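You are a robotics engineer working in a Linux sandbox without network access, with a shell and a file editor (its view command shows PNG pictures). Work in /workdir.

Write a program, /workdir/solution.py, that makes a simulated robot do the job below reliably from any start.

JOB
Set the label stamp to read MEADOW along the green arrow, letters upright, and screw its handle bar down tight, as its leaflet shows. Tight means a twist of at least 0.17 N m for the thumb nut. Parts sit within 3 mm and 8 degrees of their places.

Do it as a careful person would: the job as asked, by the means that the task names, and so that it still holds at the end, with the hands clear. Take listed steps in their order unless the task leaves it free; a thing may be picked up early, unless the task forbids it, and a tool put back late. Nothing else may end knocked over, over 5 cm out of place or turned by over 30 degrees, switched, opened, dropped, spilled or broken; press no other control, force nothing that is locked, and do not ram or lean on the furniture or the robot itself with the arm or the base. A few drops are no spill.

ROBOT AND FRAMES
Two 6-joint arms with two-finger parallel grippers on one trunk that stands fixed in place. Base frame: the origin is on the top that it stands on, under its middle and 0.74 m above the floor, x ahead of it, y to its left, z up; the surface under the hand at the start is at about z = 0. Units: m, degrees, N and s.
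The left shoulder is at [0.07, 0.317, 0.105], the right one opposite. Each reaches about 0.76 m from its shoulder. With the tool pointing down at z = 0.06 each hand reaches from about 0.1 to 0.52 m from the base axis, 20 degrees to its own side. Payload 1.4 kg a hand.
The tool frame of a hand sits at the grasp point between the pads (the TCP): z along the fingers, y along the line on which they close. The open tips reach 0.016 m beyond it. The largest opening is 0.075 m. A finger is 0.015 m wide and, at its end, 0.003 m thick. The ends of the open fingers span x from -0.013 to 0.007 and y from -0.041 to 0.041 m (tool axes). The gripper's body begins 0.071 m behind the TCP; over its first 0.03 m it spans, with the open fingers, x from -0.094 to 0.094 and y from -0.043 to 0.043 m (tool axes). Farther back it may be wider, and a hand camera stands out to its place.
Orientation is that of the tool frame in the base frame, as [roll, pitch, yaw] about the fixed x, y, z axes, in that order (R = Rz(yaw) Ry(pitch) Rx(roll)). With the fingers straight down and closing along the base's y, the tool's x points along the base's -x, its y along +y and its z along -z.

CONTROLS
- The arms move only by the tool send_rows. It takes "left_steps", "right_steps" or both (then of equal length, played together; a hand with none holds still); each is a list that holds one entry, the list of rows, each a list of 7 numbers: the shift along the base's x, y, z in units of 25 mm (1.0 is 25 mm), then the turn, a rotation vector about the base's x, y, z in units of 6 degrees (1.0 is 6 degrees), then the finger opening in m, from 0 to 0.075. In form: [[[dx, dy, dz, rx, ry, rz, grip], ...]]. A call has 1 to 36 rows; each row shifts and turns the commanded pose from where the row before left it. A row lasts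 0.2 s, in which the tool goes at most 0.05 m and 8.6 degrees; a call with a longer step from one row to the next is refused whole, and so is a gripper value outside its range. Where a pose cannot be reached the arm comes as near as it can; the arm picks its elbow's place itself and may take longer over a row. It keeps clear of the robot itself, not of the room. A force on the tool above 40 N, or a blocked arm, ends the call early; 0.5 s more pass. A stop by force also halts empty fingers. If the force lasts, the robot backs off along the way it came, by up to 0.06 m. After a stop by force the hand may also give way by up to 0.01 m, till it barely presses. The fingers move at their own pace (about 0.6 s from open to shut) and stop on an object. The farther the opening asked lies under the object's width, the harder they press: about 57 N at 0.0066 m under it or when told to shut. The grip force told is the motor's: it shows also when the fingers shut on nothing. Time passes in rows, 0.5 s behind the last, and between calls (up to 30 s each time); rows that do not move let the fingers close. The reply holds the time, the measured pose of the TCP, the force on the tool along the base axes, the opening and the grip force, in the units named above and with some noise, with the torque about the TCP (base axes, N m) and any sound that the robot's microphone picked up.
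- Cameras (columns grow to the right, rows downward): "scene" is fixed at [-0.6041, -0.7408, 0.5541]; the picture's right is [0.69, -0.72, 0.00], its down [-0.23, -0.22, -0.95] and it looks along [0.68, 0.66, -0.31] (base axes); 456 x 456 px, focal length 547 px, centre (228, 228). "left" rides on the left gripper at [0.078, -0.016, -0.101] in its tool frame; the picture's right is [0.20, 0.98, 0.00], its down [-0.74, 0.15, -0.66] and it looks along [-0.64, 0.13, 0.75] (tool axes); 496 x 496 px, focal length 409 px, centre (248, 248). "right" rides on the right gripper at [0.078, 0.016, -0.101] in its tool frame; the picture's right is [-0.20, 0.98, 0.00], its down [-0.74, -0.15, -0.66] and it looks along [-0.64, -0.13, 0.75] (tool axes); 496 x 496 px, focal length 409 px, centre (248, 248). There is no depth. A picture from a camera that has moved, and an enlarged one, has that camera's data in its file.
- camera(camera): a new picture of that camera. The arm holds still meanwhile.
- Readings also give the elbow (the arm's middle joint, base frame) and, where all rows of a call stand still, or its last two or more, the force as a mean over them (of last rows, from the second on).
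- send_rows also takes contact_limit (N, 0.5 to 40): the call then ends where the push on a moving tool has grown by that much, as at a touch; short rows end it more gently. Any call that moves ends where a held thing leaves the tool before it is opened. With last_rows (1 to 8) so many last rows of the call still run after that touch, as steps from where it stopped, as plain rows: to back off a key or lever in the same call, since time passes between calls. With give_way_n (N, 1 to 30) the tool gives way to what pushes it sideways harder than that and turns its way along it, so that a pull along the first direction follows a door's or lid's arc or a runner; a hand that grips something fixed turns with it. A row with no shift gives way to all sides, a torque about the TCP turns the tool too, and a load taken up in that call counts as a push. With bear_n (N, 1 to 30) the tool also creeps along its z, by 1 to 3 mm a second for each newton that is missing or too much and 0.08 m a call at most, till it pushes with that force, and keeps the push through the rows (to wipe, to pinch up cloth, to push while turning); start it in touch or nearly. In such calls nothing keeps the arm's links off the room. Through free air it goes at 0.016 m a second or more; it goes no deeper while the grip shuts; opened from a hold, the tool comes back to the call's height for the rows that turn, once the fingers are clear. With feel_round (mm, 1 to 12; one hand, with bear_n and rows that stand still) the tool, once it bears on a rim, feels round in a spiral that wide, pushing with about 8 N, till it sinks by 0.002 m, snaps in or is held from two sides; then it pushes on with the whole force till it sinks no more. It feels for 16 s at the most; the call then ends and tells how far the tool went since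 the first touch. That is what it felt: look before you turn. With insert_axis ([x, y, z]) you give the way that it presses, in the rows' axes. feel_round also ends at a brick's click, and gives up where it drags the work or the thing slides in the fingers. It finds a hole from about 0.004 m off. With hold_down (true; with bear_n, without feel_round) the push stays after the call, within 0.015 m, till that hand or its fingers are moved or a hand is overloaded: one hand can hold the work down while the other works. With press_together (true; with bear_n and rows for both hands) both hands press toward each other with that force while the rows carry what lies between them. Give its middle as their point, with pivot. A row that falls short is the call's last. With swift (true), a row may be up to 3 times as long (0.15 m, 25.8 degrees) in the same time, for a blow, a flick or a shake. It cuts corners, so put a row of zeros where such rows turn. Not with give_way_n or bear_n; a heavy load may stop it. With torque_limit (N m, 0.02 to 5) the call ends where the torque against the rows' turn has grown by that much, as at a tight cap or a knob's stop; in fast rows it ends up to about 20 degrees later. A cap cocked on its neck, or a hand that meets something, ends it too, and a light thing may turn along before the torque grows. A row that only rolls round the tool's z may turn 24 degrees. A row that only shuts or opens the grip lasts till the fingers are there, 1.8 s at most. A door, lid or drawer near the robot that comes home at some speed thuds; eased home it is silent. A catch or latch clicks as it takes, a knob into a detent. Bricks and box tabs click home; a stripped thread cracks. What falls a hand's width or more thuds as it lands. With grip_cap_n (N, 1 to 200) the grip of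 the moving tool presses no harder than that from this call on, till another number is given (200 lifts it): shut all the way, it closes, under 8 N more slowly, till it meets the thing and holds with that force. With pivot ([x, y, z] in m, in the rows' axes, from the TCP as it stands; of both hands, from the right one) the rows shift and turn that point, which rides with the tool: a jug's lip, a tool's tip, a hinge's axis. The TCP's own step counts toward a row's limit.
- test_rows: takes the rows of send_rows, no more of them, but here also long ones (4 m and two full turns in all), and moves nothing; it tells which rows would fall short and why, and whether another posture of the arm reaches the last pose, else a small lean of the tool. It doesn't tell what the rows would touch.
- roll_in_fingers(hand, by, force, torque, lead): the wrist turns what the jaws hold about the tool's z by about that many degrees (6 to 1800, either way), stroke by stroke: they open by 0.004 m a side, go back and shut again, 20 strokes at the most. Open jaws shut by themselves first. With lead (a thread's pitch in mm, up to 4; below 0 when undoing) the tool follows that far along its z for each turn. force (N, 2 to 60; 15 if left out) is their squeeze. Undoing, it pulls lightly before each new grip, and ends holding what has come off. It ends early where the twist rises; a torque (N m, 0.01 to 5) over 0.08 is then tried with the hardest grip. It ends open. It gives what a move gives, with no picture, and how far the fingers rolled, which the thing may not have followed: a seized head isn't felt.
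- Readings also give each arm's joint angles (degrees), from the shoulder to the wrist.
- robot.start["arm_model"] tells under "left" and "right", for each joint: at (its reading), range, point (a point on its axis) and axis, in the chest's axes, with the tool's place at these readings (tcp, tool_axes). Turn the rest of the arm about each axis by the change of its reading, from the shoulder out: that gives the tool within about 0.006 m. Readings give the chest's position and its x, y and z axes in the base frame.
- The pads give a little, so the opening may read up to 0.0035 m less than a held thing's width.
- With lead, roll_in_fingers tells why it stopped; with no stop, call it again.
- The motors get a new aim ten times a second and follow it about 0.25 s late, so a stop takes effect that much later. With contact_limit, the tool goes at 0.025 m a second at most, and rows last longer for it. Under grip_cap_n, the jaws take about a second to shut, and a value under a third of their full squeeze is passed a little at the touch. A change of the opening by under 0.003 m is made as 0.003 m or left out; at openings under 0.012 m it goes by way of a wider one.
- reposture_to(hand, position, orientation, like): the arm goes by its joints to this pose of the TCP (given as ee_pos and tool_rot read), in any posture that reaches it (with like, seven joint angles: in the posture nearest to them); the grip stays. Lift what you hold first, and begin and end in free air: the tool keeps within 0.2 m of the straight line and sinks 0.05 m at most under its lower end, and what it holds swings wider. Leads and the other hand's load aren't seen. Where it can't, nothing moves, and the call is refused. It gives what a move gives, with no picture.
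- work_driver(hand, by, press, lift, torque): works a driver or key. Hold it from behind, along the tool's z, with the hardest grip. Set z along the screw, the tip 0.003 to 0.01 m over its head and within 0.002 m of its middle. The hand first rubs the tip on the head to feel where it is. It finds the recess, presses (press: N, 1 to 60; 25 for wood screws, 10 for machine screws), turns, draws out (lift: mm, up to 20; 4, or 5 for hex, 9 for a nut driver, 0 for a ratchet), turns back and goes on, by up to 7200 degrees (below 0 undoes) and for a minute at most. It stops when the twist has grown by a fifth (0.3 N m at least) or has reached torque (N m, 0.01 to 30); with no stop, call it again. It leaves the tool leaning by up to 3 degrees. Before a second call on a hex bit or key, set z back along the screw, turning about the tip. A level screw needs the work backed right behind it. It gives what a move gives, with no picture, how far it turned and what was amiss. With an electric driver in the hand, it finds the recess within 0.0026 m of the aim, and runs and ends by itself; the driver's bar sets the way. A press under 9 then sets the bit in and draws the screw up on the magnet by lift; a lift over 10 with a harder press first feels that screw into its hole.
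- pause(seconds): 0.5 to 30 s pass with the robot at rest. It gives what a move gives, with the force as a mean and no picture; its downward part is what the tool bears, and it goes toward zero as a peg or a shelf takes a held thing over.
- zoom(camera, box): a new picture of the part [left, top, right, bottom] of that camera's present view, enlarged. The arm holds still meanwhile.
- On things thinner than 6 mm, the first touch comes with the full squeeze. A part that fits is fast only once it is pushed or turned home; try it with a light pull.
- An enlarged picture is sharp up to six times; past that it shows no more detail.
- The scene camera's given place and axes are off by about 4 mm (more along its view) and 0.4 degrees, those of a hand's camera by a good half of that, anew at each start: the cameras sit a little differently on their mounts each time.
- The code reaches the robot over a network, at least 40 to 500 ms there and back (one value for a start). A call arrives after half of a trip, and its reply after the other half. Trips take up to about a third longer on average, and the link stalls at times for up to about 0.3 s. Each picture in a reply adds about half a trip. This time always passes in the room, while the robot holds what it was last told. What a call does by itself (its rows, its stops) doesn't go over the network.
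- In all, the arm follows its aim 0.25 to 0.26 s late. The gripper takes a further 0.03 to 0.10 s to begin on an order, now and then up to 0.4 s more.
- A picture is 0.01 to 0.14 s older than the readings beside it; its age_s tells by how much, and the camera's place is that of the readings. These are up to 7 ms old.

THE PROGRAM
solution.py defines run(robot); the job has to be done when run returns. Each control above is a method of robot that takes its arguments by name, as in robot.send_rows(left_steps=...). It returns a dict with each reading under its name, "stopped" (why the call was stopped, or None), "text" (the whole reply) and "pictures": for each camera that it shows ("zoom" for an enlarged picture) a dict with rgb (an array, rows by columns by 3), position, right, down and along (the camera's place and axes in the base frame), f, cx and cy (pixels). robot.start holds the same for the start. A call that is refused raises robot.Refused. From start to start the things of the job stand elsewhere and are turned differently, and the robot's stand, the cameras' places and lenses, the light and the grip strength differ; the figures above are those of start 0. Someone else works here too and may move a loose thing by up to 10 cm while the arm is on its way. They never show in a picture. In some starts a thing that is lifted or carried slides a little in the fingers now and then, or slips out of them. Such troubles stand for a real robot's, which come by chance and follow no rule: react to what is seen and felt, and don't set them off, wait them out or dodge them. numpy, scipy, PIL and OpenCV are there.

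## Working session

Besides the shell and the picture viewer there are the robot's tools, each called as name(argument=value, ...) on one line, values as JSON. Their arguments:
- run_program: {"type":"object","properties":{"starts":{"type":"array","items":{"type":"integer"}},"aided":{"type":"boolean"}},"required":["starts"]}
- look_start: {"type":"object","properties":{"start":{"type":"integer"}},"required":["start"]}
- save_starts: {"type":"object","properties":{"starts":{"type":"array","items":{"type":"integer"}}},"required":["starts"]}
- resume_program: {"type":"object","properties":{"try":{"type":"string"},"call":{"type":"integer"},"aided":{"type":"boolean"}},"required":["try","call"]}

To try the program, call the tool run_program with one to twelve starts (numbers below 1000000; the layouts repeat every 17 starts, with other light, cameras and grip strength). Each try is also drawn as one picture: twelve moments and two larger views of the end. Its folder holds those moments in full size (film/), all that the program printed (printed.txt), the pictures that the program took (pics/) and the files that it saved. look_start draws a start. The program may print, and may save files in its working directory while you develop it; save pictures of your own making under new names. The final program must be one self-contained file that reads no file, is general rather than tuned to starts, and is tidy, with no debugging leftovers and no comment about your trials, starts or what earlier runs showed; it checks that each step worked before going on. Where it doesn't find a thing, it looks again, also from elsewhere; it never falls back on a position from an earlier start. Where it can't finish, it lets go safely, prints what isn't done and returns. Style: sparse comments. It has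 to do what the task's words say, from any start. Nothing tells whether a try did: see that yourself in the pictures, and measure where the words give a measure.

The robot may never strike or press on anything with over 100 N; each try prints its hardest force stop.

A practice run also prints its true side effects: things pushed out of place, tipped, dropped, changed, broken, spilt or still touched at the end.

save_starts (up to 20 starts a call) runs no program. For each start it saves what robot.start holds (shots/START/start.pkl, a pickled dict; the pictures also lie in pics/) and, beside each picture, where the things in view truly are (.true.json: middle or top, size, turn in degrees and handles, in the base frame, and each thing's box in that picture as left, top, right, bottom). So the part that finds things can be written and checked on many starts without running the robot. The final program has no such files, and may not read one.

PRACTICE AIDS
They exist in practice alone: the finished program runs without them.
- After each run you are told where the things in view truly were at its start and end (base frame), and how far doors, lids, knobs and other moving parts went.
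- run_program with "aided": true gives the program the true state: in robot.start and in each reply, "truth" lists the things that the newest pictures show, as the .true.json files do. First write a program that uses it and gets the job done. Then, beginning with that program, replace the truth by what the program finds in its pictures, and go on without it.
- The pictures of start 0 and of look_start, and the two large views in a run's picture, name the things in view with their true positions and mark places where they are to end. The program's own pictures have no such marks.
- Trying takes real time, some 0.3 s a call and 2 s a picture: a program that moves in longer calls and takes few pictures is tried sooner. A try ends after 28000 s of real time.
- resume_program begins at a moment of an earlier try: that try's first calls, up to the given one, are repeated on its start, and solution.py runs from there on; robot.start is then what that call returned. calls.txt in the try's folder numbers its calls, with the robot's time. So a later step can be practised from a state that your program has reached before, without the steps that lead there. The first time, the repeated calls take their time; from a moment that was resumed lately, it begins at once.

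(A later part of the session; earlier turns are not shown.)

```bash
cd /workdir; ls; wc -l src/*.py dev/*.py; cat build.sh; cat src/0_base.py
```

```text
__pycache__
a.txt
an1.py
b.txt
b_0.png
b_1.png
b_2.png
b_3.png
b_4.png
b_5.png
b_6.png
b_7.png
blk.pkl
build.sh
c_A.png
c_D.png
c_E.png
c_M.png
c_O.png
c_W.png
cal_A.pkl
cal_D.pkl
cal_E.pkl
cal_M.pkl
cal_O.pkl
cal_W.pkl
cal_bar.py
cal_block.py
cal_frame.py
cal_nut.py
dev
err2.pkl
f_0.png
f_1.png
f_10.png
f_11.png
f_12.png
f_2.png
f_3.png
f_4.png
f_5.png
f_6.png
f_7.png
f_8.png
f_9.png
m1.png
m2.png
mean_left.png
mean_right.png
mont.py
p.png
p2.png
pics
runs
shots
solution.py
src
start0
t1.py
t10.py
t11.py
t12.py
t13.py
t14.py
t15.py
t2.py
t20.py
t21.py
t22.py
t23.py
t24.py
t25.py
t3.py
t4.py
t5.py
t6.py
t7.py
t8.py
t9.py
tab.py
   146 src/0_base.py
   201 src/1_vision.py
   141 src/2_models.py
   279 src/3_arm.py
   101 src/4_plan.py
   160 src/5_world.py
   259 src/6_find.py
   153 src/7_job.py
    36 dev/a2.py
    31 dev/base.py
    60 dev/cal.py
    10 dev/dbg.py
    18 dev/e1.py
    17 dev/e2.py
    28 dev/e3.py
    22 dev/e4.py
    27 dev/geo.py
    71 dev/hooks.py
   101 dev/k2.py
    31 dev/kin.py
    10 dev/layouts.py
    33 dev/off.py
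   137 dev/old_models.py
    22 dev/truth.py
   192 dev/v2.py
    13 dev/x1.py
    22 dev/x2.py
    21 dev/x3.py
    31 dev/x4.py
    24 dev/x5.py
  2397 total
#!/bin/bash
cd /workdir; if [ -z "$1" ]; then cat src/[0-9]_*.py > solution.py; else cat src/[0-9]_*.py dev/hooks.py dev/truth.py dev/$1.py > solution.py; fi; python3 -m py_compile solution.py && wc -l solution.py
"""Sets the label stamp to MEADOW, lays the handle bar on its studs and screws both thumb nuts tight."""
import cv2
import numpy as np
from scipy.spatial import ConvexHull
from scipy.spatial.transform import Rotation

MM = 0.001
DEG = np.pi / 180
EX, EY, EZ = np.eye(3)
DOWN = np.diag([-1.0, 1.0, -1.0])


class Setback(Exception):
    """A step did not work; the job looks again and retries."""


# ---------------------------------------------------------------- geometry

def rot(w):
    return cv2.Rodrigues(np.asarray(w, float))[0]


def unrot(R):
    return Rotation.from_matrix(R).as_rotvec()


def rx(deg):
    return rot(EX * deg * DEG)


def ry(deg):
    return rot(EY * deg * DEG)


def rz(deg):
    return rot(EZ * deg * DEG)


def pose(R=np.eye(3), p=(0, 0, 0)):
    T = np.eye(4)
    T[:3, :3], T[:3, 3] = R, p
    return T


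def shift(x=0.0, y=0.0, z=0.0):
    return pose(p=(x, y, z))


def about(point, R):
    return pose(R, point - R @ point)


def inv(T):
    return pose(T[:3, :3].T, -T[:3, :3].T @ T[:3, 3])


def carry(T, P):
    return np.asarray(P) @ T[:3, :3].T + T[:3, 3]


def nudge(X, d):
    return X @ pose(rot(d[3:]), d[:3])


def gap(A, B):
    D = inv(A) @ B
    return np.r_[D[:3, 3], unrot(D[:3, :3])]


def apart(A, B):
    """Distance in m and angle in degrees between two poses."""
    d = gap(A, B)
    return norm(d[:3]), norm(d[3:]) / DEG


def norm(v):
    return np.linalg.norm(v, axis=-1)


def bearing(v):
    return np.arctan2(v[1], v[0]) / DEG


def corners(x, y, z):
    return np.array([[a, b, c] for a in x for b in y for c in z], float)


def ring(r, z, x=0.0, n=16):
    a = np.arange(n) * 2 * np.pi / n
    return np.c_[x + r * np.cos(a), r * np.sin(a), np.full(n, float(z))]


def rect(x0, x1, y0, y1, z):
    return np.array([[x0, y0, z], [x1, y0, z], [x1, y1, z], [x0, y1, z]], float)


class Chain:
    """One arm's kinematics. Angles: base, shoulder, elbow, wrist pitch, wrist yaw, roll; 0 with the tool down."""
    USED = [0, 1, 3, 4, 5, 6]
    ZERO = np.array([0, 0, 90, 90, 90, 0.0])
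    AXES = np.array([EZ, EY, EY, EY, EX, EZ])

    def __init__(self, start, hand):
        model, chest = start["arm_model"][hand], np.array(start["chest position"])
        at, span, point, axis = (np.array(model[k], float)[self.USED] for k in ("at", "range", "point", "axis"))
        T, points, axes = np.eye(4), [], []
        for a, p, d in zip(axis, point + chest, self.ZERO - at):
            points.append(carry(T, p))
            axes.append(T[:3, :3] @ a)
            T = T @ about(p, rot(a / norm(a) * d * DEG))
        sign = np.sign((np.array(axes) * self.AXES).sum(1))
        self.low, self.high = np.sort((span - self.ZERO[:, None]) * sign[:, None], axis=1).T
        self.points = np.array(points)
        self.points[:, 1] = self.points[0, 1]
        self.points[4:, 0], self.points[4:, 2] = points[5][0], points[4][2]
        self.tcp = carry(T, np.array(model["tcp"]) + chest)
        self.tcp[1] = self.points[0, 1]
        self.base = self.points[0] * [1, 1, 0]

    def fk(self, q):
        T = np.eye(4)
        for a, p, d in zip(self.AXES, self.points, q):
            T = T @ about(p, rot(a * d * DEG))
        return T @ pose(DOWN, self.tcp)

    def ik(self, T):
        """Takes one pose or an array of them; gives NaN out of reach."""
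        R = T[..., :3, :3] @ DOWN
        x, y, z = np.moveaxis(T[..., :3, 3] - R @ (self.tcp - self.points[4]) - self.base, -1, 0)
        base = np.arctan2(y, x)
        c, s = np.cos(base)[..., None], np.sin(base)[..., None]
        out, across = c * R[..., 0, :] + s * R[..., 1, :], c * R[..., 1, :] - s * R[..., 0, :]
        pitch = np.arctan2(out[..., 2], R[..., 2, 2])
        yaw, roll = -np.arcsin(np.clip(across[..., 2], -1, 1)), np.arctan2(across[..., 0], across[..., 1])
        shoulder, elbow, wrist, centre = (self.points[1:5] - self.base) @ [1j, 0, 1]
        d = z + 1j * np.hypot(x, y) - (centre - wrist) * np.exp(1j * pitch) - shoulder
        upper, fore = elbow - shoulder, wrist - elbow
        a, b, c = abs(upper), abs(fore), abs(d)
        with np.errstate(invalid="ignore"):
            q1 = np.angle(d / upper) - np.arccos((a * a + c * c - b * b) / (2 * a * c))
            q2 = np.arccos((c * c - a * a - b * b) / (2 * a * b)) - np.angle(fore / upper)
        return np.stack([base, q1, q2, pitch - q1 - q2, yaw, roll], -1) / DEG

    def margin(self, q):
        return np.nan_to_num(np.minimum(q - self.low, self.high - q).min(-1), nan=-90)
```

```bash
cd /workdir; cat src/1_vision.py; cat src/2_models.py
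```

```text
# ---------------------------------------------------------------- fitting shapes to pictures

ANY, BRIGHT, GREEN = np.zeros(3), np.ones(3) / 3 ** 0.5, np.array([-0.85, 0.1, -0.5])


class Solid:
    """A convex body, from points in mm."""

    def __init__(self, *points):
        self.points = np.vstack(points) * MM
        self.planes = np.unique(ConvexHull(self.points).equations.round(7), axis=0)

    def hides(self, eye, P, grow):
        n, d = self.planes[:, :3], self.planes[:, 3] - grow
        b = (P - eye) @ n.T
        b[np.abs(b) < 1e-12] = 1e-12
        t = -(n @ eye + d) / b
        enter, leave = np.where(b < 0, t, -np.inf).max(1), np.where(b > 0, t, np.inf).min(1)
        return (enter < leave) & (enter < 1) & (leave > 0)


class Shape:
    """Edges, in mm. A row holds point, tangent, the colour of the left side, weight, face normal and rounding."""

    def __init__(self, *solids):
        self.rows, self.solids = np.zeros((0, 14)), list(solids)

    def add(self, P, t, colour=ANY, weight=1.0, facing=(0, 0, 0), radius=0.0):
        for r in (radius, -radius) if radius else (0,):
            rest = np.tile(np.r_[colour, weight, facing, r * MM], (len(P), 1))
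            self.rows = np.vstack([self.rows, np.c_[P * MM, np.broadcast_to(t, P.shape), rest]])

    def line(self, a, b, step, trim=0.8, **look):
        a, b = np.array(a, float), np.array(b, float)
        size = norm(b - a)
        trim = min(trim, size / 3)
        n = max(1, round((size - 2 * trim) / step))
        t = (b - a) / size
        self.add(a + np.outer(trim + (np.arange(n) + 0.5) / n * (size - 2 * trim), t), t, **look)

    def loop(self, points, step, **look):
        for a, b in zip(points, np.roll(points, -1, 0)):
            self.line(a, b, step, **look)

    def circle(self, r, z, x=0.0, n=32, **look):
        P = ring(r, z, x, n)
        self.add(P, np.cross(EZ, P - [x, 0, z]) / r, **look)

    def box(self, x, y, low, high, r, step, **look):
        """A box with rounded edges, of which only the outline shows reliably."""
        core = corners((r - x, x - r), (r - y, y - r), (low + r, high - r))
        out = np.sign(core - core.mean(0))
        for i, j in ((i, i + bit) for i in range(8) for bit in (1, 2, 4) if not i & bit):
            self.line(core[i], core[j], step, radius=r, facing=(out[i] + out[j]) / 8 ** 0.5, **look)
        self.solids.append(Solid(*[core + r * out * np.maximum(e, 0.4) for e in np.eye(3)]))

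    def outline(self, eye):
        """The rows moved out to where their rounding is grazed; those that face away get no weight."""
        rows = self.rows.copy()
        t, facing, r, sight = rows[:, 3:6], rows[:, 10:13], rows[:, 13:14], eye - rows[:, :3]
        sight /= norm(sight)[:, None]
        side = np.cross(t, sight)
        steep = norm(side)
        side /= steep[:, None] + 1e-9
        k = np.clip(r / (norm(eye - rows[:, :3]) * steep + 1e-9)[:, None], -1, 1)
        out = side * np.sqrt(1 - k * k) + k * np.cross(side, t)
        rows[:, :3] += r * out
        shown = np.where(r[:, 0], (np.sign(r) * out * facing).sum(1) > 0.62, (sight * facing).sum(1) > 0.25)
        rows[:, 9] *= (shown | ~facing.any(1)) & (steep > 0.2)
        return rows

    def visible(self, X, blockers=()):
        """The rows seen with the shape at X in the camera; blockers are (solid, its pose in the camera, margin)."""
        eye = inv(X)[:3, 3]
        rows = self.outline(eye)
        rows = rows[rows[:, 9] > 0]
        for solid in self.solids:
            rows = rows[~solid.hides(eye, rows[:, :3], -0.25 * MM)]
        for solid, Y, margin in blockers:
            Z = inv(Y)
            rows = rows[~solid.hides(Z[:3, 3], carry(Z @ X, rows[:, :3]), margin)]
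        return rows


class View:
    def __init__(self, picture):
        self.rgb = np.asarray(picture["rgb"])
        self.f, self.c = picture["f"], np.array([picture["cx"], picture["cy"]]) - 0.5
        self.size = np.array(self.rgb.shape[1::-1])
        u, _, v = np.linalg.svd(np.array([picture["right"], picture["down"], picture["along"]], float).T)
        self.told = pose(u @ v, picture["position"])
        self.img = cv2.GaussianBlur(self.rgb.astype(np.float32), (0, 0), 0.7)
        self.gain = np.clip(110 / np.median(self.img.max(2)), 0.8, 2.0)
        self.blockers = []

    def project(self, P):
        return self.c + self.f * P[..., :2] / np.maximum(P[..., 2:], 1e-4)

    def ray(self, uv):
        d = np.r_[(uv - self.c) / self.f, 1]
        return d / norm(d)

    def inside(self, uv, border=0):
        return ((uv > border) & (uv < self.size - 1 - border)).all(-1)

    def sample(self, uv, img=None):
        img = self.img if img is None else img
        return cv2.remap(img, np.float32(uv), None, cv2.INTER_LINEAR, borderMode=cv2.BORDER_REPLICATE)

    def edges(self, shape, X):
        rows = shape.visible(X, self.blockers)
        P = carry(X, rows[:, :3])
        uv = self.project(P)
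        t = self.project(P + rows[:, 3:6] @ X[:3, :3].T * 1e-4) - uv
        t /= norm(t)[:, None] + 1e-12
        ok = self.inside(uv, 3) & (P[:, 2] > 0.02)
        return rows[ok], uv[ok], np.c_[t[ok, 1], -t[ok, 0]]

    def measure(self, rows, uv, n, reach):
        """How far along its normal each edge lies in the picture, and how clear it is."""
        line = uv[:, None] + np.arange(-reach - 2, reach + 3)[:, None] * n[:, None]
        t = 1.3 * (n[:, ::-1] * [1, -1])[:, None]
        profile = (self.sample(line) + self.sample(line + t) + self.sample(line - t)) / 3 * self.gain
        ahead, behind = profile[:, 2:], profile[:, :-2]
        g = (ahead - behind) / np.sqrt((ahead + behind).mean(2, keepdims=True) / 200 + 0.15)
        colour, tint = rows[:, None, 6:9], g - g.mean(2, keepdims=True)
        g = np.where(colour.any(2), (g * colour).sum(2), np.sqrt((g ** 2).sum(2) + 2 * (tint ** 2).sum(2)))
        s = np.arange(-reach, reach + 1)
        a, b, c = g[:, :-2], g[:, 1:-1], g[:, 2:]
        merit = ((b >= a) & (b > c) & (b > 8)) * np.sqrt(np.abs(b)) * np.exp(-0.5 * (s / (0.7 * reach)) ** 2)
        i, k = np.arange(len(g)), merit.argmax(1)
        a, b, c, found = a[i, k], b[i, k], c[i, k], merit[i, k] > 0
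        return found * (s[k] + 0.5 * (c - a) / np.maximum(2 * b - a - c, 1e-3)), found * np.clip(b / 30, 0, 1)


class Fit:
    """The pose X in the camera at which a shape best matches the edges, given a prior pose and its covariance."""

    def __init__(self, views, shape, X, prior, spread, reaches=(6, 4, 3, 2, 2)):
        self.X, self.share, self.count, hold = X, 0.0, 0, np.linalg.inv(spread)
        for reach in reaches:
            found = []
            for view in views:
                rows, uv, n = view.edges(shape, self.X)
                if len(rows):
                    offset, clear = view.measure(rows, uv, n, reach)
                    found.append((view, rows, uv + offset[:, None] * n, n, clear))
            self.count = sum(f[1][:, 9].sum() for f in found)
            if self.count < 12:
                self.share = 0.0
                return
            for scale in (0.5, 0.35, 0.25):
                self.weigh(found, scale * reach + 0.2)
                self.X = nudge(self.X, np.linalg.solve(self.info + hold, self.pull - hold @ gap(prior, self.X)))
        self.weigh(found, 0.7)

    def weigh(self, found, scale):
        self.info, self.pull, votes = np.zeros((6, 6)), np.zeros(6), []
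        for view, rows, target, n, clear in found:
            P = carry(self.X, rows[:, :3])
            e = ((target - view.project(P)) * n).sum(1)
            zoom = view.f / P[:, 2]
            d = np.c_[n, -(n * P[:, :2]).sum(1) / P[:, 2]] * zoom[:, None] @ self.X[:3, :3]
            J = np.c_[d, np.cross(rows[:, :3], d)]
            noise = np.hypot(0.3, 0.15 * MM * zoom)
            # Neighbouring edges err alike, so all of them count as only a few.
            w = clear * rows[:, 9] / (1 + (e / (scale + noise - 0.3)) ** 2) ** 2 / noise ** 2 * 16 / max(self.count, 60)
            self.info += (J.T * w) @ J
            self.pull += J.T @ (w * e)
            votes.append([(clear > 0.3) & (np.abs(e) < 0.6 + 1.5 * noise), rows[:, 9], rows[:, 6:9].any(1)])
        met, weight, printed = np.hstack(votes)
        self.share = met @ weight / self.count
        if printed.sum() > 34:
            self.share = min(self.share, 0.1 + np.average(met, weights=weight * printed))


def slide(view, shape, poses, reach):
    """Swings each pose across the picture to where its edges match best. Gives (score, pose), the best first."""
    reach = int(min(reach, 150))
    step = max(1, round(reach / 14))
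    blur = cv2.GaussianBlur(view.img, (0, 0), 0.8 * step)
    gx, gy = (cv2.Sobel(blur, -1, *order) * view.gain * max(step, 1.5) / 4 for order in ((1, 0), (0, 1)))
    s = np.arange(-(reach // step), reach // step + 1) * step
    grid = np.stack(np.meshgrid(s, s), -1).reshape(-1, 2)
    results = []
    for X in poses:
        rows, uv, n = view.edges(shape, X)
        if len(rows) < 12:
            continue
        pick = np.linspace(0, len(rows) - 1, min(len(rows), 160)).astype(int)
        rows, uv, n = rows[pick], uv[pick], np.float32(n[pick])
        at = uv[:, None] + grid
        g = view.sample(at, gx) * n[:, :1, None] + view.sample(at, gy) * n[:, 1:, None]
        colour = rows[:, None, 6:9]
        g = np.where(colour.any(2), (g * colour).sum(2), norm(g)) * view.inside(at)
        score = rows[:, 9] @ np.tanh(g / 45) / (rows[:, 9].sum() + 4)
        swing = np.cross(view.ray(uv.mean(0)), view.ray(uv.mean(0) + grid[score.argmax()]))
        results.append((score.max(), pose(rot(swing)) @ X))
    return sorted(results, key=lambda r: -r[0])


# ---------------------------------------------------------------- the parts, in mm

WORD = "MEADOW"
PLATE_TOP, POCKET_PITCH, STUD_X, COLLAR_TOP, STUD_TOP = 28.0, 22.0, 85.0, 17.3, 43.25
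SHANK, BLOCK_TOP, BAR_THICK, NUT_TOP = 17.05, 34.0, 12.0, 14.0
TIP = 16 * MM * EZ

# How much smaller a letter is on the front face, and its outlines on the top face with the ink to their left.
GLYPHS = {
    "M": (0.94, [[-6.1, -3.5, -3.75, -3.5, -3.9, 5.85, -1.05, -3.5, 0.9, -3.5, 3.75, 5.8, 3.6, -3.5, 5.95, -3.5,
                  5.95, 8.35, 2.55, 8.35, -0.05, -0.15, -2.7, 8.35, -6.1, 8.35]]),
    "E": (0.79, [[-5.45, -4.55, 5.95, -4.55, 5.95, -2.45, -2.6, -2.45, -2.6, 1.5, 4.95, 1.5, 4.95, 3.6, -2.6, 3.6,
                  -2.6, 7.35, 5.55, 7.35, 5.55, 9.5, -5.45, 9.5]]),
    "A": (0.85, [[-6.85, -4.4, -3.9, -4.4, -2.65, -0.9, 2.45, -0.9, 3.65, -4.4, 6.6, -4.4, 1.6, 9.3, -1.85, 9.3],
                 [-2.0, 1.3, -0.1, 6.9, 1.75, 1.3]]),
    "D": (0.84, [[-5.95, -4.4, 0.55, -4.4, 3.3, -3.65, 5.6, -1.2, 6.45, 2.55, 5.6, 6.3, 3.2, 8.6, 0.05, 9.35, -5.95, 9.3],
                 [-3.0, -2.1, -3.0, 7.05, 0.25, 7.0, 2.55, 5.8, 3.5, 2.55, 2.5, -0.85, 0.4, -2.1]]),
    "O": (0.87, [[6.45, 2.35, 6.05, 5.05, 4.75, 7.25, 2.6, 8.6, 0, 9.0, -2.7, 8.6, -4.85, 7.3, -6.15, 5.1, -6.5, 2.35,
                  -6.05, -0.35, -4.75, -2.5, -2.6, -3.8, 0, -4.15, 2.55, -3.75, 4.65, -2.45, 6.0, -0.3],
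                 [3.65, 2.4, 3.2, 0, 1.95, -1.5, 0, -2.0, -2.0, -1.5, -3.3, 0, -3.75, 2.4, -3.35, 4.8, -2.05, 6.35,
                  0, 6.85, 2.0, 6.35, 3.25, 4.75]]),
    "W": (0.95, [[-4.5, -2.75, -1.85, -2.75, -0.05, 5.2, 1.7, -2.75, 4.4, -2.75, 7.1, 7.65, 4.75, 7.65, 3.05, -0.5,
                  1.3, 7.65, -1.3, 7.65, -3.1, -0.5, -4.85, 7.65, -7.2, 7.65]]),
}


def block_shape(letter):
    s = Shape(Solid(corners((-8.07, 8.07), (-8.07, 8.07), (3, SHANK)), rect(-6.8, 6.8, -6.8, 6.8, 0)))
    s.box(10, 12, SHANK, BLOCK_TOP, 0.75, 2)
    s.loop(rect(-8.07, 8.07, -8.07, 8.07, 3), 2, weight=0.5)
    for x, y, _ in rect(-8.07, 8.07, -8.07, 8.07, 0):
        s.line((x, y, 3), (x, y, SHANK), 2)
    ink, bold = (-BRIGHT, -0.07) if letter == "E" else (BRIGHT, 0.07)
    smaller, outlines = GLYPHS[letter]
    for outline in outlines:
        u, v = np.reshape(outline, (-1, 2)).T
        s.loop(np.c_[u, v, 0 * u + BLOCK_TOP], 2, colour=ink, facing=EZ)
        s.loop(np.c_[u * smaller - 0.1, 0 * u - 12, 25.2 + (v - 2.35) * smaller], 2, colour=ink, facing=-EY)
    s.loop(rect(-6.88 - bold, 6.88 + bold, -9.22 - bold, -7.22 + bold, BLOCK_TOP), 1.2, colour=ink, facing=EZ)
    return s


def nut_shape():
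    s = Shape(Solid(ring(12.1, 4.3, n=32), ring(12.1, NUT_TOP, n=32)), Solid(ring(7.55, 0, n=32), ring(7.55, 4.3, n=32)))
    s.circle(12, NUT_TOP, n=48)
    s.circle(12.25, 4.35, n=48, weight=0.6)
    s.circle(7.55, 0, n=24)
    s.circle(3.3, NUT_TOP, n=24, facing=EZ)
    s.circle(3.3, 0, n=24, facing=-EZ)
    s.line((0, 0, 4.3), (0, 0, NUT_TOP), 1.5, radius=12.3, weight=0.6)
    s.line((0, 0, 0), (0, 0, 4.3), 1.5, radius=7.55)
    return s


def bar_shape():
    s = Shape(Solid(corners((-100, 100), (-14, 14), (0, BAR_THICK))), Solid(ring(10.8, BAR_THICK), ring(8, 34)),
              Solid(ring(9, 34, n=24), ring(14.8, 42, n=24), ring(14.8, 56, n=24), ring(8, 63.8, n=24)))
    s.loop(rect(-100, 100, -13.97, 13.97, BAR_THICK - 0.15), 4, facing=EZ)
    s.loop(rect(-100, 100, -13.97, 13.97, 0.2), 4)
    for x, y, _ in rect(-100, 100, -13.97, 13.97, 0):
        s.line((x, y, 0), (x, y, BAR_THICK), 3)
    for x in (-STUD_X, STUD_X):
        s.circle(4.75, BAR_THICK - 0.1, x, 16, weight=0.5, facing=EZ)
        s.circle(3.5, BAR_THICK - 1.2, x, 16, colour=-BRIGHT, facing=EZ)
    s.circle(10.85, BAR_THICK, n=24)
    s.line((0, 0, 43), (0, 0, 55), 2, radius=14.8)
    s.line((0, 0, 23), (0, 0, 29), 2, radius=8.3)
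    return s


def frame_shape():
    studs = [Solid(ring(r, 0, x), ring(r, z, x)) for x in (-STUD_X, STUD_X) for r, z in ((7, COLLAR_TOP), (3, STUD_TOP))]
    s = Shape(Solid(corners((-112, 112), (-34, 34), (-PLATE_TOP, -2))),
              Solid(corners((-132, 132), (-12, 12), (-PLATE_TOP, -20))), *studs)
    s.loop(rect(-100, 100, -22.1, 22.1, 0), 4, colour=BRIGHT, facing=EZ)
    for i in range(len(WORD)):
        x = (i - 2.5) * POCKET_PITCH
        inner, outer = rect(x - 8.27, x + 8.27, -8.27, 8.27, -1.33), rect(x - 9.5, x + 9.5, -9.5, 9.5, 0)
        for k in range(4):
            a, b = inner[k - 1], inner[k]
            chamfer = (np.cross(EZ, b - a) / norm(b - a) + 0.6 * EZ) / 1.17
            s.line(a, b, 3, trim=2, colour=-BRIGHT, weight=0.4 if k % 2 else 1.0, facing=chamfer)
            s.line(outer[k - 1], outer[k], 4, trim=2, weight=0.3 if k % 2 else 0.6, facing=EZ)
    s.loop([(56.05, -21.15, 0), (65.1, -16.75, 0), (56.05, -12.35, 0)], 1.5, colour=GREEN, facing=EZ)
    s.line((-64, -17.73, 0), (54, -17.73, 0), 5, colour=GREEN, facing=EZ)
    s.line((54, -15.71, 0), (-64, -15.71, 0), 5, colour=GREEN, facing=EZ)
    for x in (-STUD_X, STUD_X):
        s.line((x, 0, 0), (x, 0, COLLAR_TOP), 3, radius=7)
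        s.line((x, 0, COLLAR_TOP), (x, 0, STUD_TOP - 1), 3, radius=3)
        s.circle(7, COLLAR_TOP, x, 20, weight=0.5)
        s.circle(7, 0, x, 20, weight=0.5)
        s.circle(2, STUD_TOP, x, 8, weight=0.5)
    return s


def holder_shape():
    s = Shape(Solid(corners((-78, 78), (-58, 58), (0, 18))))
    s.loop(rect(-78, 78, -58, 58, 18), 5, facing=EZ)
    s.loop(rect(-78, 78, -58, 58, 0), 5)
    return s


def leaflet_shape():
    """The origin lies in the middle of the sheet's foot; it leans back along y."""
    return Shape(*[Solid(corners((-212, 212), (y, 193), (0, 2 * y + 15))) for y in range(0, 132, 8)])


def fingers_shape(opening):
    s = Shape()
    profile = ((2.15, 15), (4.94, 0), (6.51, -10), (10.32, -20), (18.81, -40))
    for side in (-1, 1):
        y = opening / MM / 2
        for (y0, z0), (y1, z1) in zip(profile, profile[1:]):
            s.line((7.29, side * (y + y0), z0), (7.29, side * (y + y1), z1), 1.5, trim=0.3)
        s.line((-5.7, side * (y - 0.58), 13), (-35.45, side * (y + 0.91), -20), 1.5)
        s.line((5, side * y, 16), (-3, side * y, 16), 1.5)
        s.line((6.29, side * (y + 0.6), 16), (6.29, side * (y + 2), 16), 0.3, trim=0, weight=2)
    return s


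def gripper_solids(opening):
    y = opening / MM / 2
    finger = np.r_[corners((-5, 7.3), (y, y + 2), (16,)), corners((-94, 7.3), (y, y + 25), (-62,))]
    return [Solid(finger), Solid(finger * [1, -1, 1]), Solid(corners((-94, 12), (-60, 60), (-95, -62)))]


def gripper_points(opening, camera):
    """Points on the fingers and points on the rest of the hand, in the tool's frame."""
    y, fingers = opening / MM / 2, []
    for z in (16, 10, 4, -4, -14, -26, -40, -55):
        thick = np.interp(-z, (-16, 10, 55), (2, 6.5, 23))
        back = np.interp(-z, (-16, 0, 62), (-6, -20, -90))
        for x in np.linspace(back, 7.3, int((7.3 - back) / 10) + 2):
            fingers += [(x, side * (y + t), z) for side in (-1, 1) for t in (0, thick)]
    half = max(43, y + 23)
    body = np.r_[corners(np.linspace(-94, 10, 6), np.linspace(-half, half, 6), (-62,)),
                 corners((-94, -42, 10), (-half, 0, half), (-95,)), ring(35, -140, -44, 8), ring(60, -200, -44, 12),
                 corners((-14, 14), (-14, 14), (-18, 8)) + camera / MM, np.linspace((10, 0, -105), camera / MM, 4)]
    return np.array(fingers) * MM, body * MM
```

```bash
cd /workdir; cat src/3_arm.py
```

```text
# ---------------------------------------------------------------- what is known about arms and things

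class Belief:
    """A Kalman filter over the errors of both arms and the poses of the things."""

    def __init__(self):
        self.x, self.P = np.zeros(0), np.zeros((0, 0))

    def add(self, sigma):
        part = slice(len(self.x), len(self.x) + len(sigma))
        self.x, self.P = np.pad(self.x, (0, len(sigma))), np.pad(self.P, (0, len(sigma)))
        self.fade(part, 0, sigma)
        return part

    def fade(self, part, keep, sigma):
        self.x[part] *= keep
        self.P[part] *= keep
        self.P[:, part] *= keep
        self.P[part, part] += np.diag(np.square(sigma))

    def expect(self, arm, thing):
        """The thing's pose in the arm's camera, and how that depends on the state."""
        X = inv(arm.camera()) @ thing.pose
        H = np.zeros((6, len(self.x)))
        for i in np.r_[arm.part, thing.part]:
            self.x[i] += 1e-5
            H[:, i] = gap(X, inv(arm.camera()) @ thing.pose) / 1e-5
            self.x[i] -= 1e-5
        return X, H

    def surprise(self, arm, thing, seen, noise):
        X, H = self.expect(arm, thing)
        e = gap(X, seen)
        return e @ np.linalg.solve(H @ self.P @ H.T + noise, e)

    def update(self, arm, thing, seen, noise):
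        before = self.x.copy()
        for _ in range(2):
            X, H = self.expect(arm, thing)
            K = np.linalg.solve(H @ self.P @ H.T + noise, H @ self.P).T
            self.x = before + K @ (gap(X, seen) + H @ (self.x - before))
        A = np.eye(len(self.x)) - K @ H
        self.P = A @ self.P @ A.T + K @ noise @ K.T


class Thing:
    def __init__(self, belief, name, kind, shape, hue=0j):
        self.belief, self.name, self.kind, self.shape, self.hue = belief, name, kind, shape, hue
        self.part, self.home, self.last = belief.add(np.ones(6)), None, None
        self.seated, self.shunned = False, 0
        self.points = np.vstack([solid.points for solid in shape.solids])
        self.middle = (self.points.min(0) + self.points.max(0)) / 2
        self.radius = norm(self.points - self.middle).max()

    @property
    def known(self):
        return self.home is not None

    @property
    def pose(self):
        d = self.belief.x[self.part]
        return pose(rot(d[3:]) @ self.home[:3, :3], self.home[:3, 3] + d[:3])

    @property
    def centre(self):
        return carry(self.pose, self.middle)

    def put(self, X, across, turn, height=0.2 * MM, tilt=0.1):
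        self.home = X
        self.belief.fade(self.part, 0, [across, across, height, tilt * DEG, tilt * DEG, turn * DEG])

    def loosen(self, across, turn, height=0.0):
        self.belief.fade(self.part, 1, [across, across, height, 0, 0, turn * DEG])

    def lose(self, last):
        self.last, self.home, self.seated = last, None, False

    def rests(self):
        """The ways in which the thing can rest on the table, its middle over the origin; upright first."""
        turns = [rx(0), rx(90), rx(-90), ry(90), ry(-90), rx(180)][:{"block": 6, "nut": 6, "bar": 3}.get(self.kind, 1)]
        return [self.flat(pose(R, -R @ self.middle)) for R in turns]

    def flat(self, X):
        """The nearest pose in which the thing rests on the table."""
        k = np.abs(X[2, :3]).argmax()
        up = X[:3, k] * np.sign(X[2, k])
        lean = np.cross(up, EZ)
        X = about(carry(X, self.middle), rot(lean * np.arccos(min(up[2], 1)) / (norm(lean) + 1e-12))) @ X
        return shift(z=-carry(X, self.points)[:, 2].min()) @ X


# ---------------------------------------------------------------- one arm with its hand and camera

class Arm:
    # Joint offsets, sag, play and passing errors in degrees; then the base's pose and the hand's turn.
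    DOUBT = np.r_[1.0, 1.5, 1.5, 2.0, 2.0, 2.0, 0, 0.7, 0.7, 0.5, 0.5, 0, 0.15, 0.05, 0.05, 0.1, 0.1, 0.1,
                  [2 * MM] * 3, [0.2 * DEG] * 3, [0.25 * DEG] * 3, [0.15] * 6]
    WIDE = 0.075

    def __init__(self, robot, hand, belief):
        self.robot, self.hand, self.belief = robot, hand, belief
        self.chain, self.part = Chain(robot.start, hand), belief.add(self.DOUBT)
        self.side = np.sign(self.chain.base[1])
        # How far each joint trails its aim when it moves up and when it moves down.
        self.lag = np.array([[0.42, 1.2, 0.85, 0.65, 0.85, 0.8], [-0.42, -1.45, -1.1, -0.65, -0.85, -0.8]])
        self.q, self.aim, self.slack, self.trim = None, None, np.zeros(6), np.zeros((2, 6))
        self.opening, self.load, self.hold, self.tuned = self.WIDE, None, None, False
        self.note(robot.start)
        self.view = View(robot.start["pictures"][hand])
        self.mount = inv(self.chain.fk(self.q)) @ self.view.told

    def note(self, reply):
        R = Rotation.from_euler("xyz", reply[self.hand + "_tool_rot"], degrees=True).as_matrix()
        self.width, self.twist = reply[self.hand + "_grip_width"], reply[self.hand + "_wrist_torque"][2]
        self.moved_to(self.chain.ik(pose(R, reply[self.hand + "_ee_pos"])))
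        return reply

    def moved_to(self, q):
        if self.q is not None:
            self.slack = np.clip(self.slack + (q - self.q) / 0.3, -1, 1)
            keep = np.exp(-norm(q - self.q) / 30)
            passing = slice(self.part.stop - 6, self.part.stop)
            self.belief.fade(passing, keep, self.DOUBT[-6:] * np.sqrt(1 - keep ** 2))
        self.q = q

    def bend(self, q):
        x = self.belief.x[self.part]
        upper, fore, tool = np.moveaxis(np.cumsum(q[..., 1:4], -1), -1, 0) * DEG
        weight = np.stack([0 * tool, np.sin(upper) + 0.6 * np.cos(fore), np.cos(fore), np.sin(tool),
                           np.sin(q[..., 4] * DEG), 0 * tool], -1)
        return x[:6] + x[6:12] * weight + x[12:18] * self.slack + x[27:]

    def ends(self):
        x = self.belief.x[self.part]
        return shift(*x[18:21]) @ about(self.chain.base, rot(x[21:24])), pose(rot(x[24:27]))

    def tool(self, q=None):
        """Where the tool truly is at these readings."""
        q = self.q if q is None else q
        base, hand = self.ends()
        return base @ self.chain.fk(q + self.bend(q)) @ hand

    def joints(self, T):
        base, hand = self.ends()
        q = self.chain.ik(inv(base) @ T @ inv(hand))
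        return q - self.bend(q - self.bend(q))

    def camera(self):
        return self.tool() @ self.mount

    def see(self, box=None):
        if box is None:
            return View(self.note(self.robot.camera(camera=self.hand))["pictures"][self.hand])
        return View(self.robot.zoom(camera=self.hand, box=box)["pictures"]["zoom"])

    def find_mount(self):
        """Places the camera on the hand by the outline of the open fingers."""
        view, shape, told = self.see(), fingers_shape(self.width), inv(self.mount)
        X = pose(told[:3, :3], slide(view, shape, [told], 22)[0][1][:3, 3])
        fit = Fit([view], shape, X, told, np.diag([3 * MM] * 3 + [0.1 * DEG] * 3) ** 2, (10, 6, 4, 3, 2))
        if fit.share > 0.75:
            self.mount = inv(fit.X)
        return fit.share > 0.75

    def take_aim(self):
        """Makes the commanded pose known again after the robot has stopped or moved by itself."""
        self.aim = np.clip(self.q, self.chain.low + 1, self.chain.high - 1)
        T = self.chain.fk(self.aim)
        angles = Rotation.from_matrix(T[:3, :3]).as_euler("xyz", degrees=True)
        self.note(self.robot.reposture_to(hand=self.hand, position=T[:3, 3].tolist(), orientation=angles.tolist()))

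    def send(self, aims, **options):
        if self.aim is None:
            self.take_aim()
        rows, A = [], self.chain.fk(self.aim)
        for aim in aims:
            self.aim = np.clip(aim, self.chain.low + 0.3, self.chain.high - 0.3)
            B = self.chain.fk(self.aim)
            step = np.r_[(B - A)[:3, 3] / 0.025, unrot(B[:3, :3] @ A[:3, :3].T) / DEG / 6]
            n = int(max(norm(step[:3]) / 1.9, norm(step[3:]) / 1.4)) + 1
            rows += [(step / n).tolist() + [self.opening]] * n
            A = B
        return all(self.play(rows[i:i + 36], **options) for i in range(0, len(rows), 36))

    def play(self, rows, **options):
        """False if the rows ended at the torque limit that was asked for."""
        reply = self.note(self.robot.send_rows(**{self.hand + "_steps": [rows]}, **options))
        if reply["stopped"]:
            self.aim = None
            if "torque_limit" not in options or "torque" not in reply["stopped"]:
                raise Setback(f"the {self.hand} arm {reply['stopped']}")
        return not reply["stopped"]

    def follow(self, path, pace=0.04, press=False, **options):
        """Goes along a path of joint angles, aiming ahead of each joint by its friction."""
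        path = np.vstack([self.q, path])
        steps = [apart(self.chain.fk(a), self.chain.fk(b)) for a, b in zip(path, path[1:])]
        cost = np.c_[np.array(steps) / [pace, 200 * pace], np.abs(np.diff(path, axis=0)) / (200 * pace)].max(1)
        cost = np.r_[0, np.cumsum(cost + 1e-6)]
        t = np.linspace(0, 1, int(1.4 * cost[-1]) + 2)[1:]
        t = cost[-1] * (t - 0.4 * np.sin(2 * np.pi * t) / (2 * np.pi))
        aims, at, way = [], self.q, np.zeros(6)
        for q in np.array([np.interp(t, cost, column) for column in path.T]).T:
            moves = np.abs(q - at) > 0.04
            way, at = np.where(moves, np.sign(q - at), way), np.where(moves, q, at)
            aims.append(at + (way > 0) * self.lag[0] + (way < 0) * self.lag[1])
        far = np.abs(path[-1] - self.q) > 1.0
        arrived = self.send(aims + [aims[-1]] * 2 + ([] if press else [path[-1]]), **options)
        if not press:
            short = np.clip(path[-1] - self.q, -0.5, 0.5)
            self.lag += 0.15 * short * far * np.array([way > 0, way < 0])
        return arrived

    def line(self, T, start=None):
        A = self.tool() if start is None else start
        turn, (length, angle) = unrot(T[:3, :3] @ A[:3, :3].T), apart(A, T)
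        t = np.linspace(0, 1, int(max(length / 0.005, angle / 3)) + 2)[1:]
        path = self.joints(np.array([pose(rot(turn * u) @ A[:3, :3], A[:3, 3] + u * (T - A)[:3, 3]) for u in t]))
        if self.chain.margin(path).min() < -1:
            raise Setback(f"the {self.hand} arm cannot reach")
        return path

    def rise(self, T, height):
        """A path straight up from T, leaning the tool outward only as far as the wrist needs."""
        axis = np.cross(T[:3, 3] - self.chain.base, EZ)
        leans = np.array([about(T[:3, 3], rot(axis / norm(axis) * a * DEG)) @ T for a in np.arange(0, 50, 0.5)])
        path = []
        for z in np.linspace(0, height, int(height / 0.008) + 2)[1:]:
            q = self.joints(shift(z=z) @ leans)
            margin = np.minimum(self.chain.margin(q), 2.5)
            if margin.max() < 0:
                break
            path.append(q[margin.argmax()])
        return path or [self.joints(T)]

    def miss(self, T, point, q):
        now = self.tool(q)
        return np.r_[carry(T, point) - carry(now, point), unrot(T[:3, :3] @ now[:3, :3].T)]

    def settle(self, T, point, within, above=0.0, tries=7):
        """Fine moves till the point of the tool is on its place in T, or will be once the shoulder sinks by `above`.

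        The shoulder and the elbow stick and jump, so they are only used for larger errors. True if nothing had to move.
        """
        for attempt in range(tries):
            e = self.miss(T, point, self.q)
            J = np.array([e - self.miss(T, point, self.q + d) for d in np.eye(6) * 0.1]).T / 0.1
            sink = e[2] / J[2, 1]
            coarse = abs(e[2] + above) > 2.5 * MM
            if above:
                e = self.miss(T, point, self.q + np.eye(6)[1] * sink)
            coarse |= norm(e[3:5]) > 2.2 * DEG
            if not coarse and norm(e[:2]) < within and abs(e[5]) < 0.5 * DEG + within / 0.1:
                return attempt == 0
            if coarse:
                dq = self.joints(T) - self.q + np.eye(6)[1] * above / J[2, 1]
            else:
                weight = np.array([1 / MM, 1 / MM, 0.2 / MM, 0.15 / DEG, 0.15 / DEG, 1 / DEG])
                A = np.vstack([J * weight[:, None], np.diag([0.1, 0.01 if above else 99, 99, 0.1, 0.1, 0.1])])
                dq = np.linalg.lstsq(A, np.r_[e * weight, np.zeros(6)], rcond=None)[0] * [1, 0, 0, 1, 1, 1]
            if self.chain.margin(self.q + dq) < -1:
                raise Setback(f"the {self.hand} arm cannot reach")
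            self.inch(dq)
        return False

    def inch(self, dq):
        """A short move. What a joint fell short by, or went too far, is added to its next one."""
        goal, way = self.q + dq, np.array([dq > 0.03, dq < -0.03])
        aim = goal + ((self.lag + self.trim) * way).sum(0)
        self.send([aim] * 3 + [goal + (self.lag + self.trim).mean(0)])
        short = goal - self.q
        stuck = np.abs(short) > 0.7 * np.abs(dq)
        self.trim = np.clip(self.trim + way * (0.6 * np.clip(short, -0.4, 0.4) + 0.04 * stuck * np.sign(dq)), -0.6, 0.6)

    def grip(self, opening, **options):
        self.opening = min(float(opening), self.WIDE)
        self.play([[0] * 6 + [self.opening]] * 2, **options)
```

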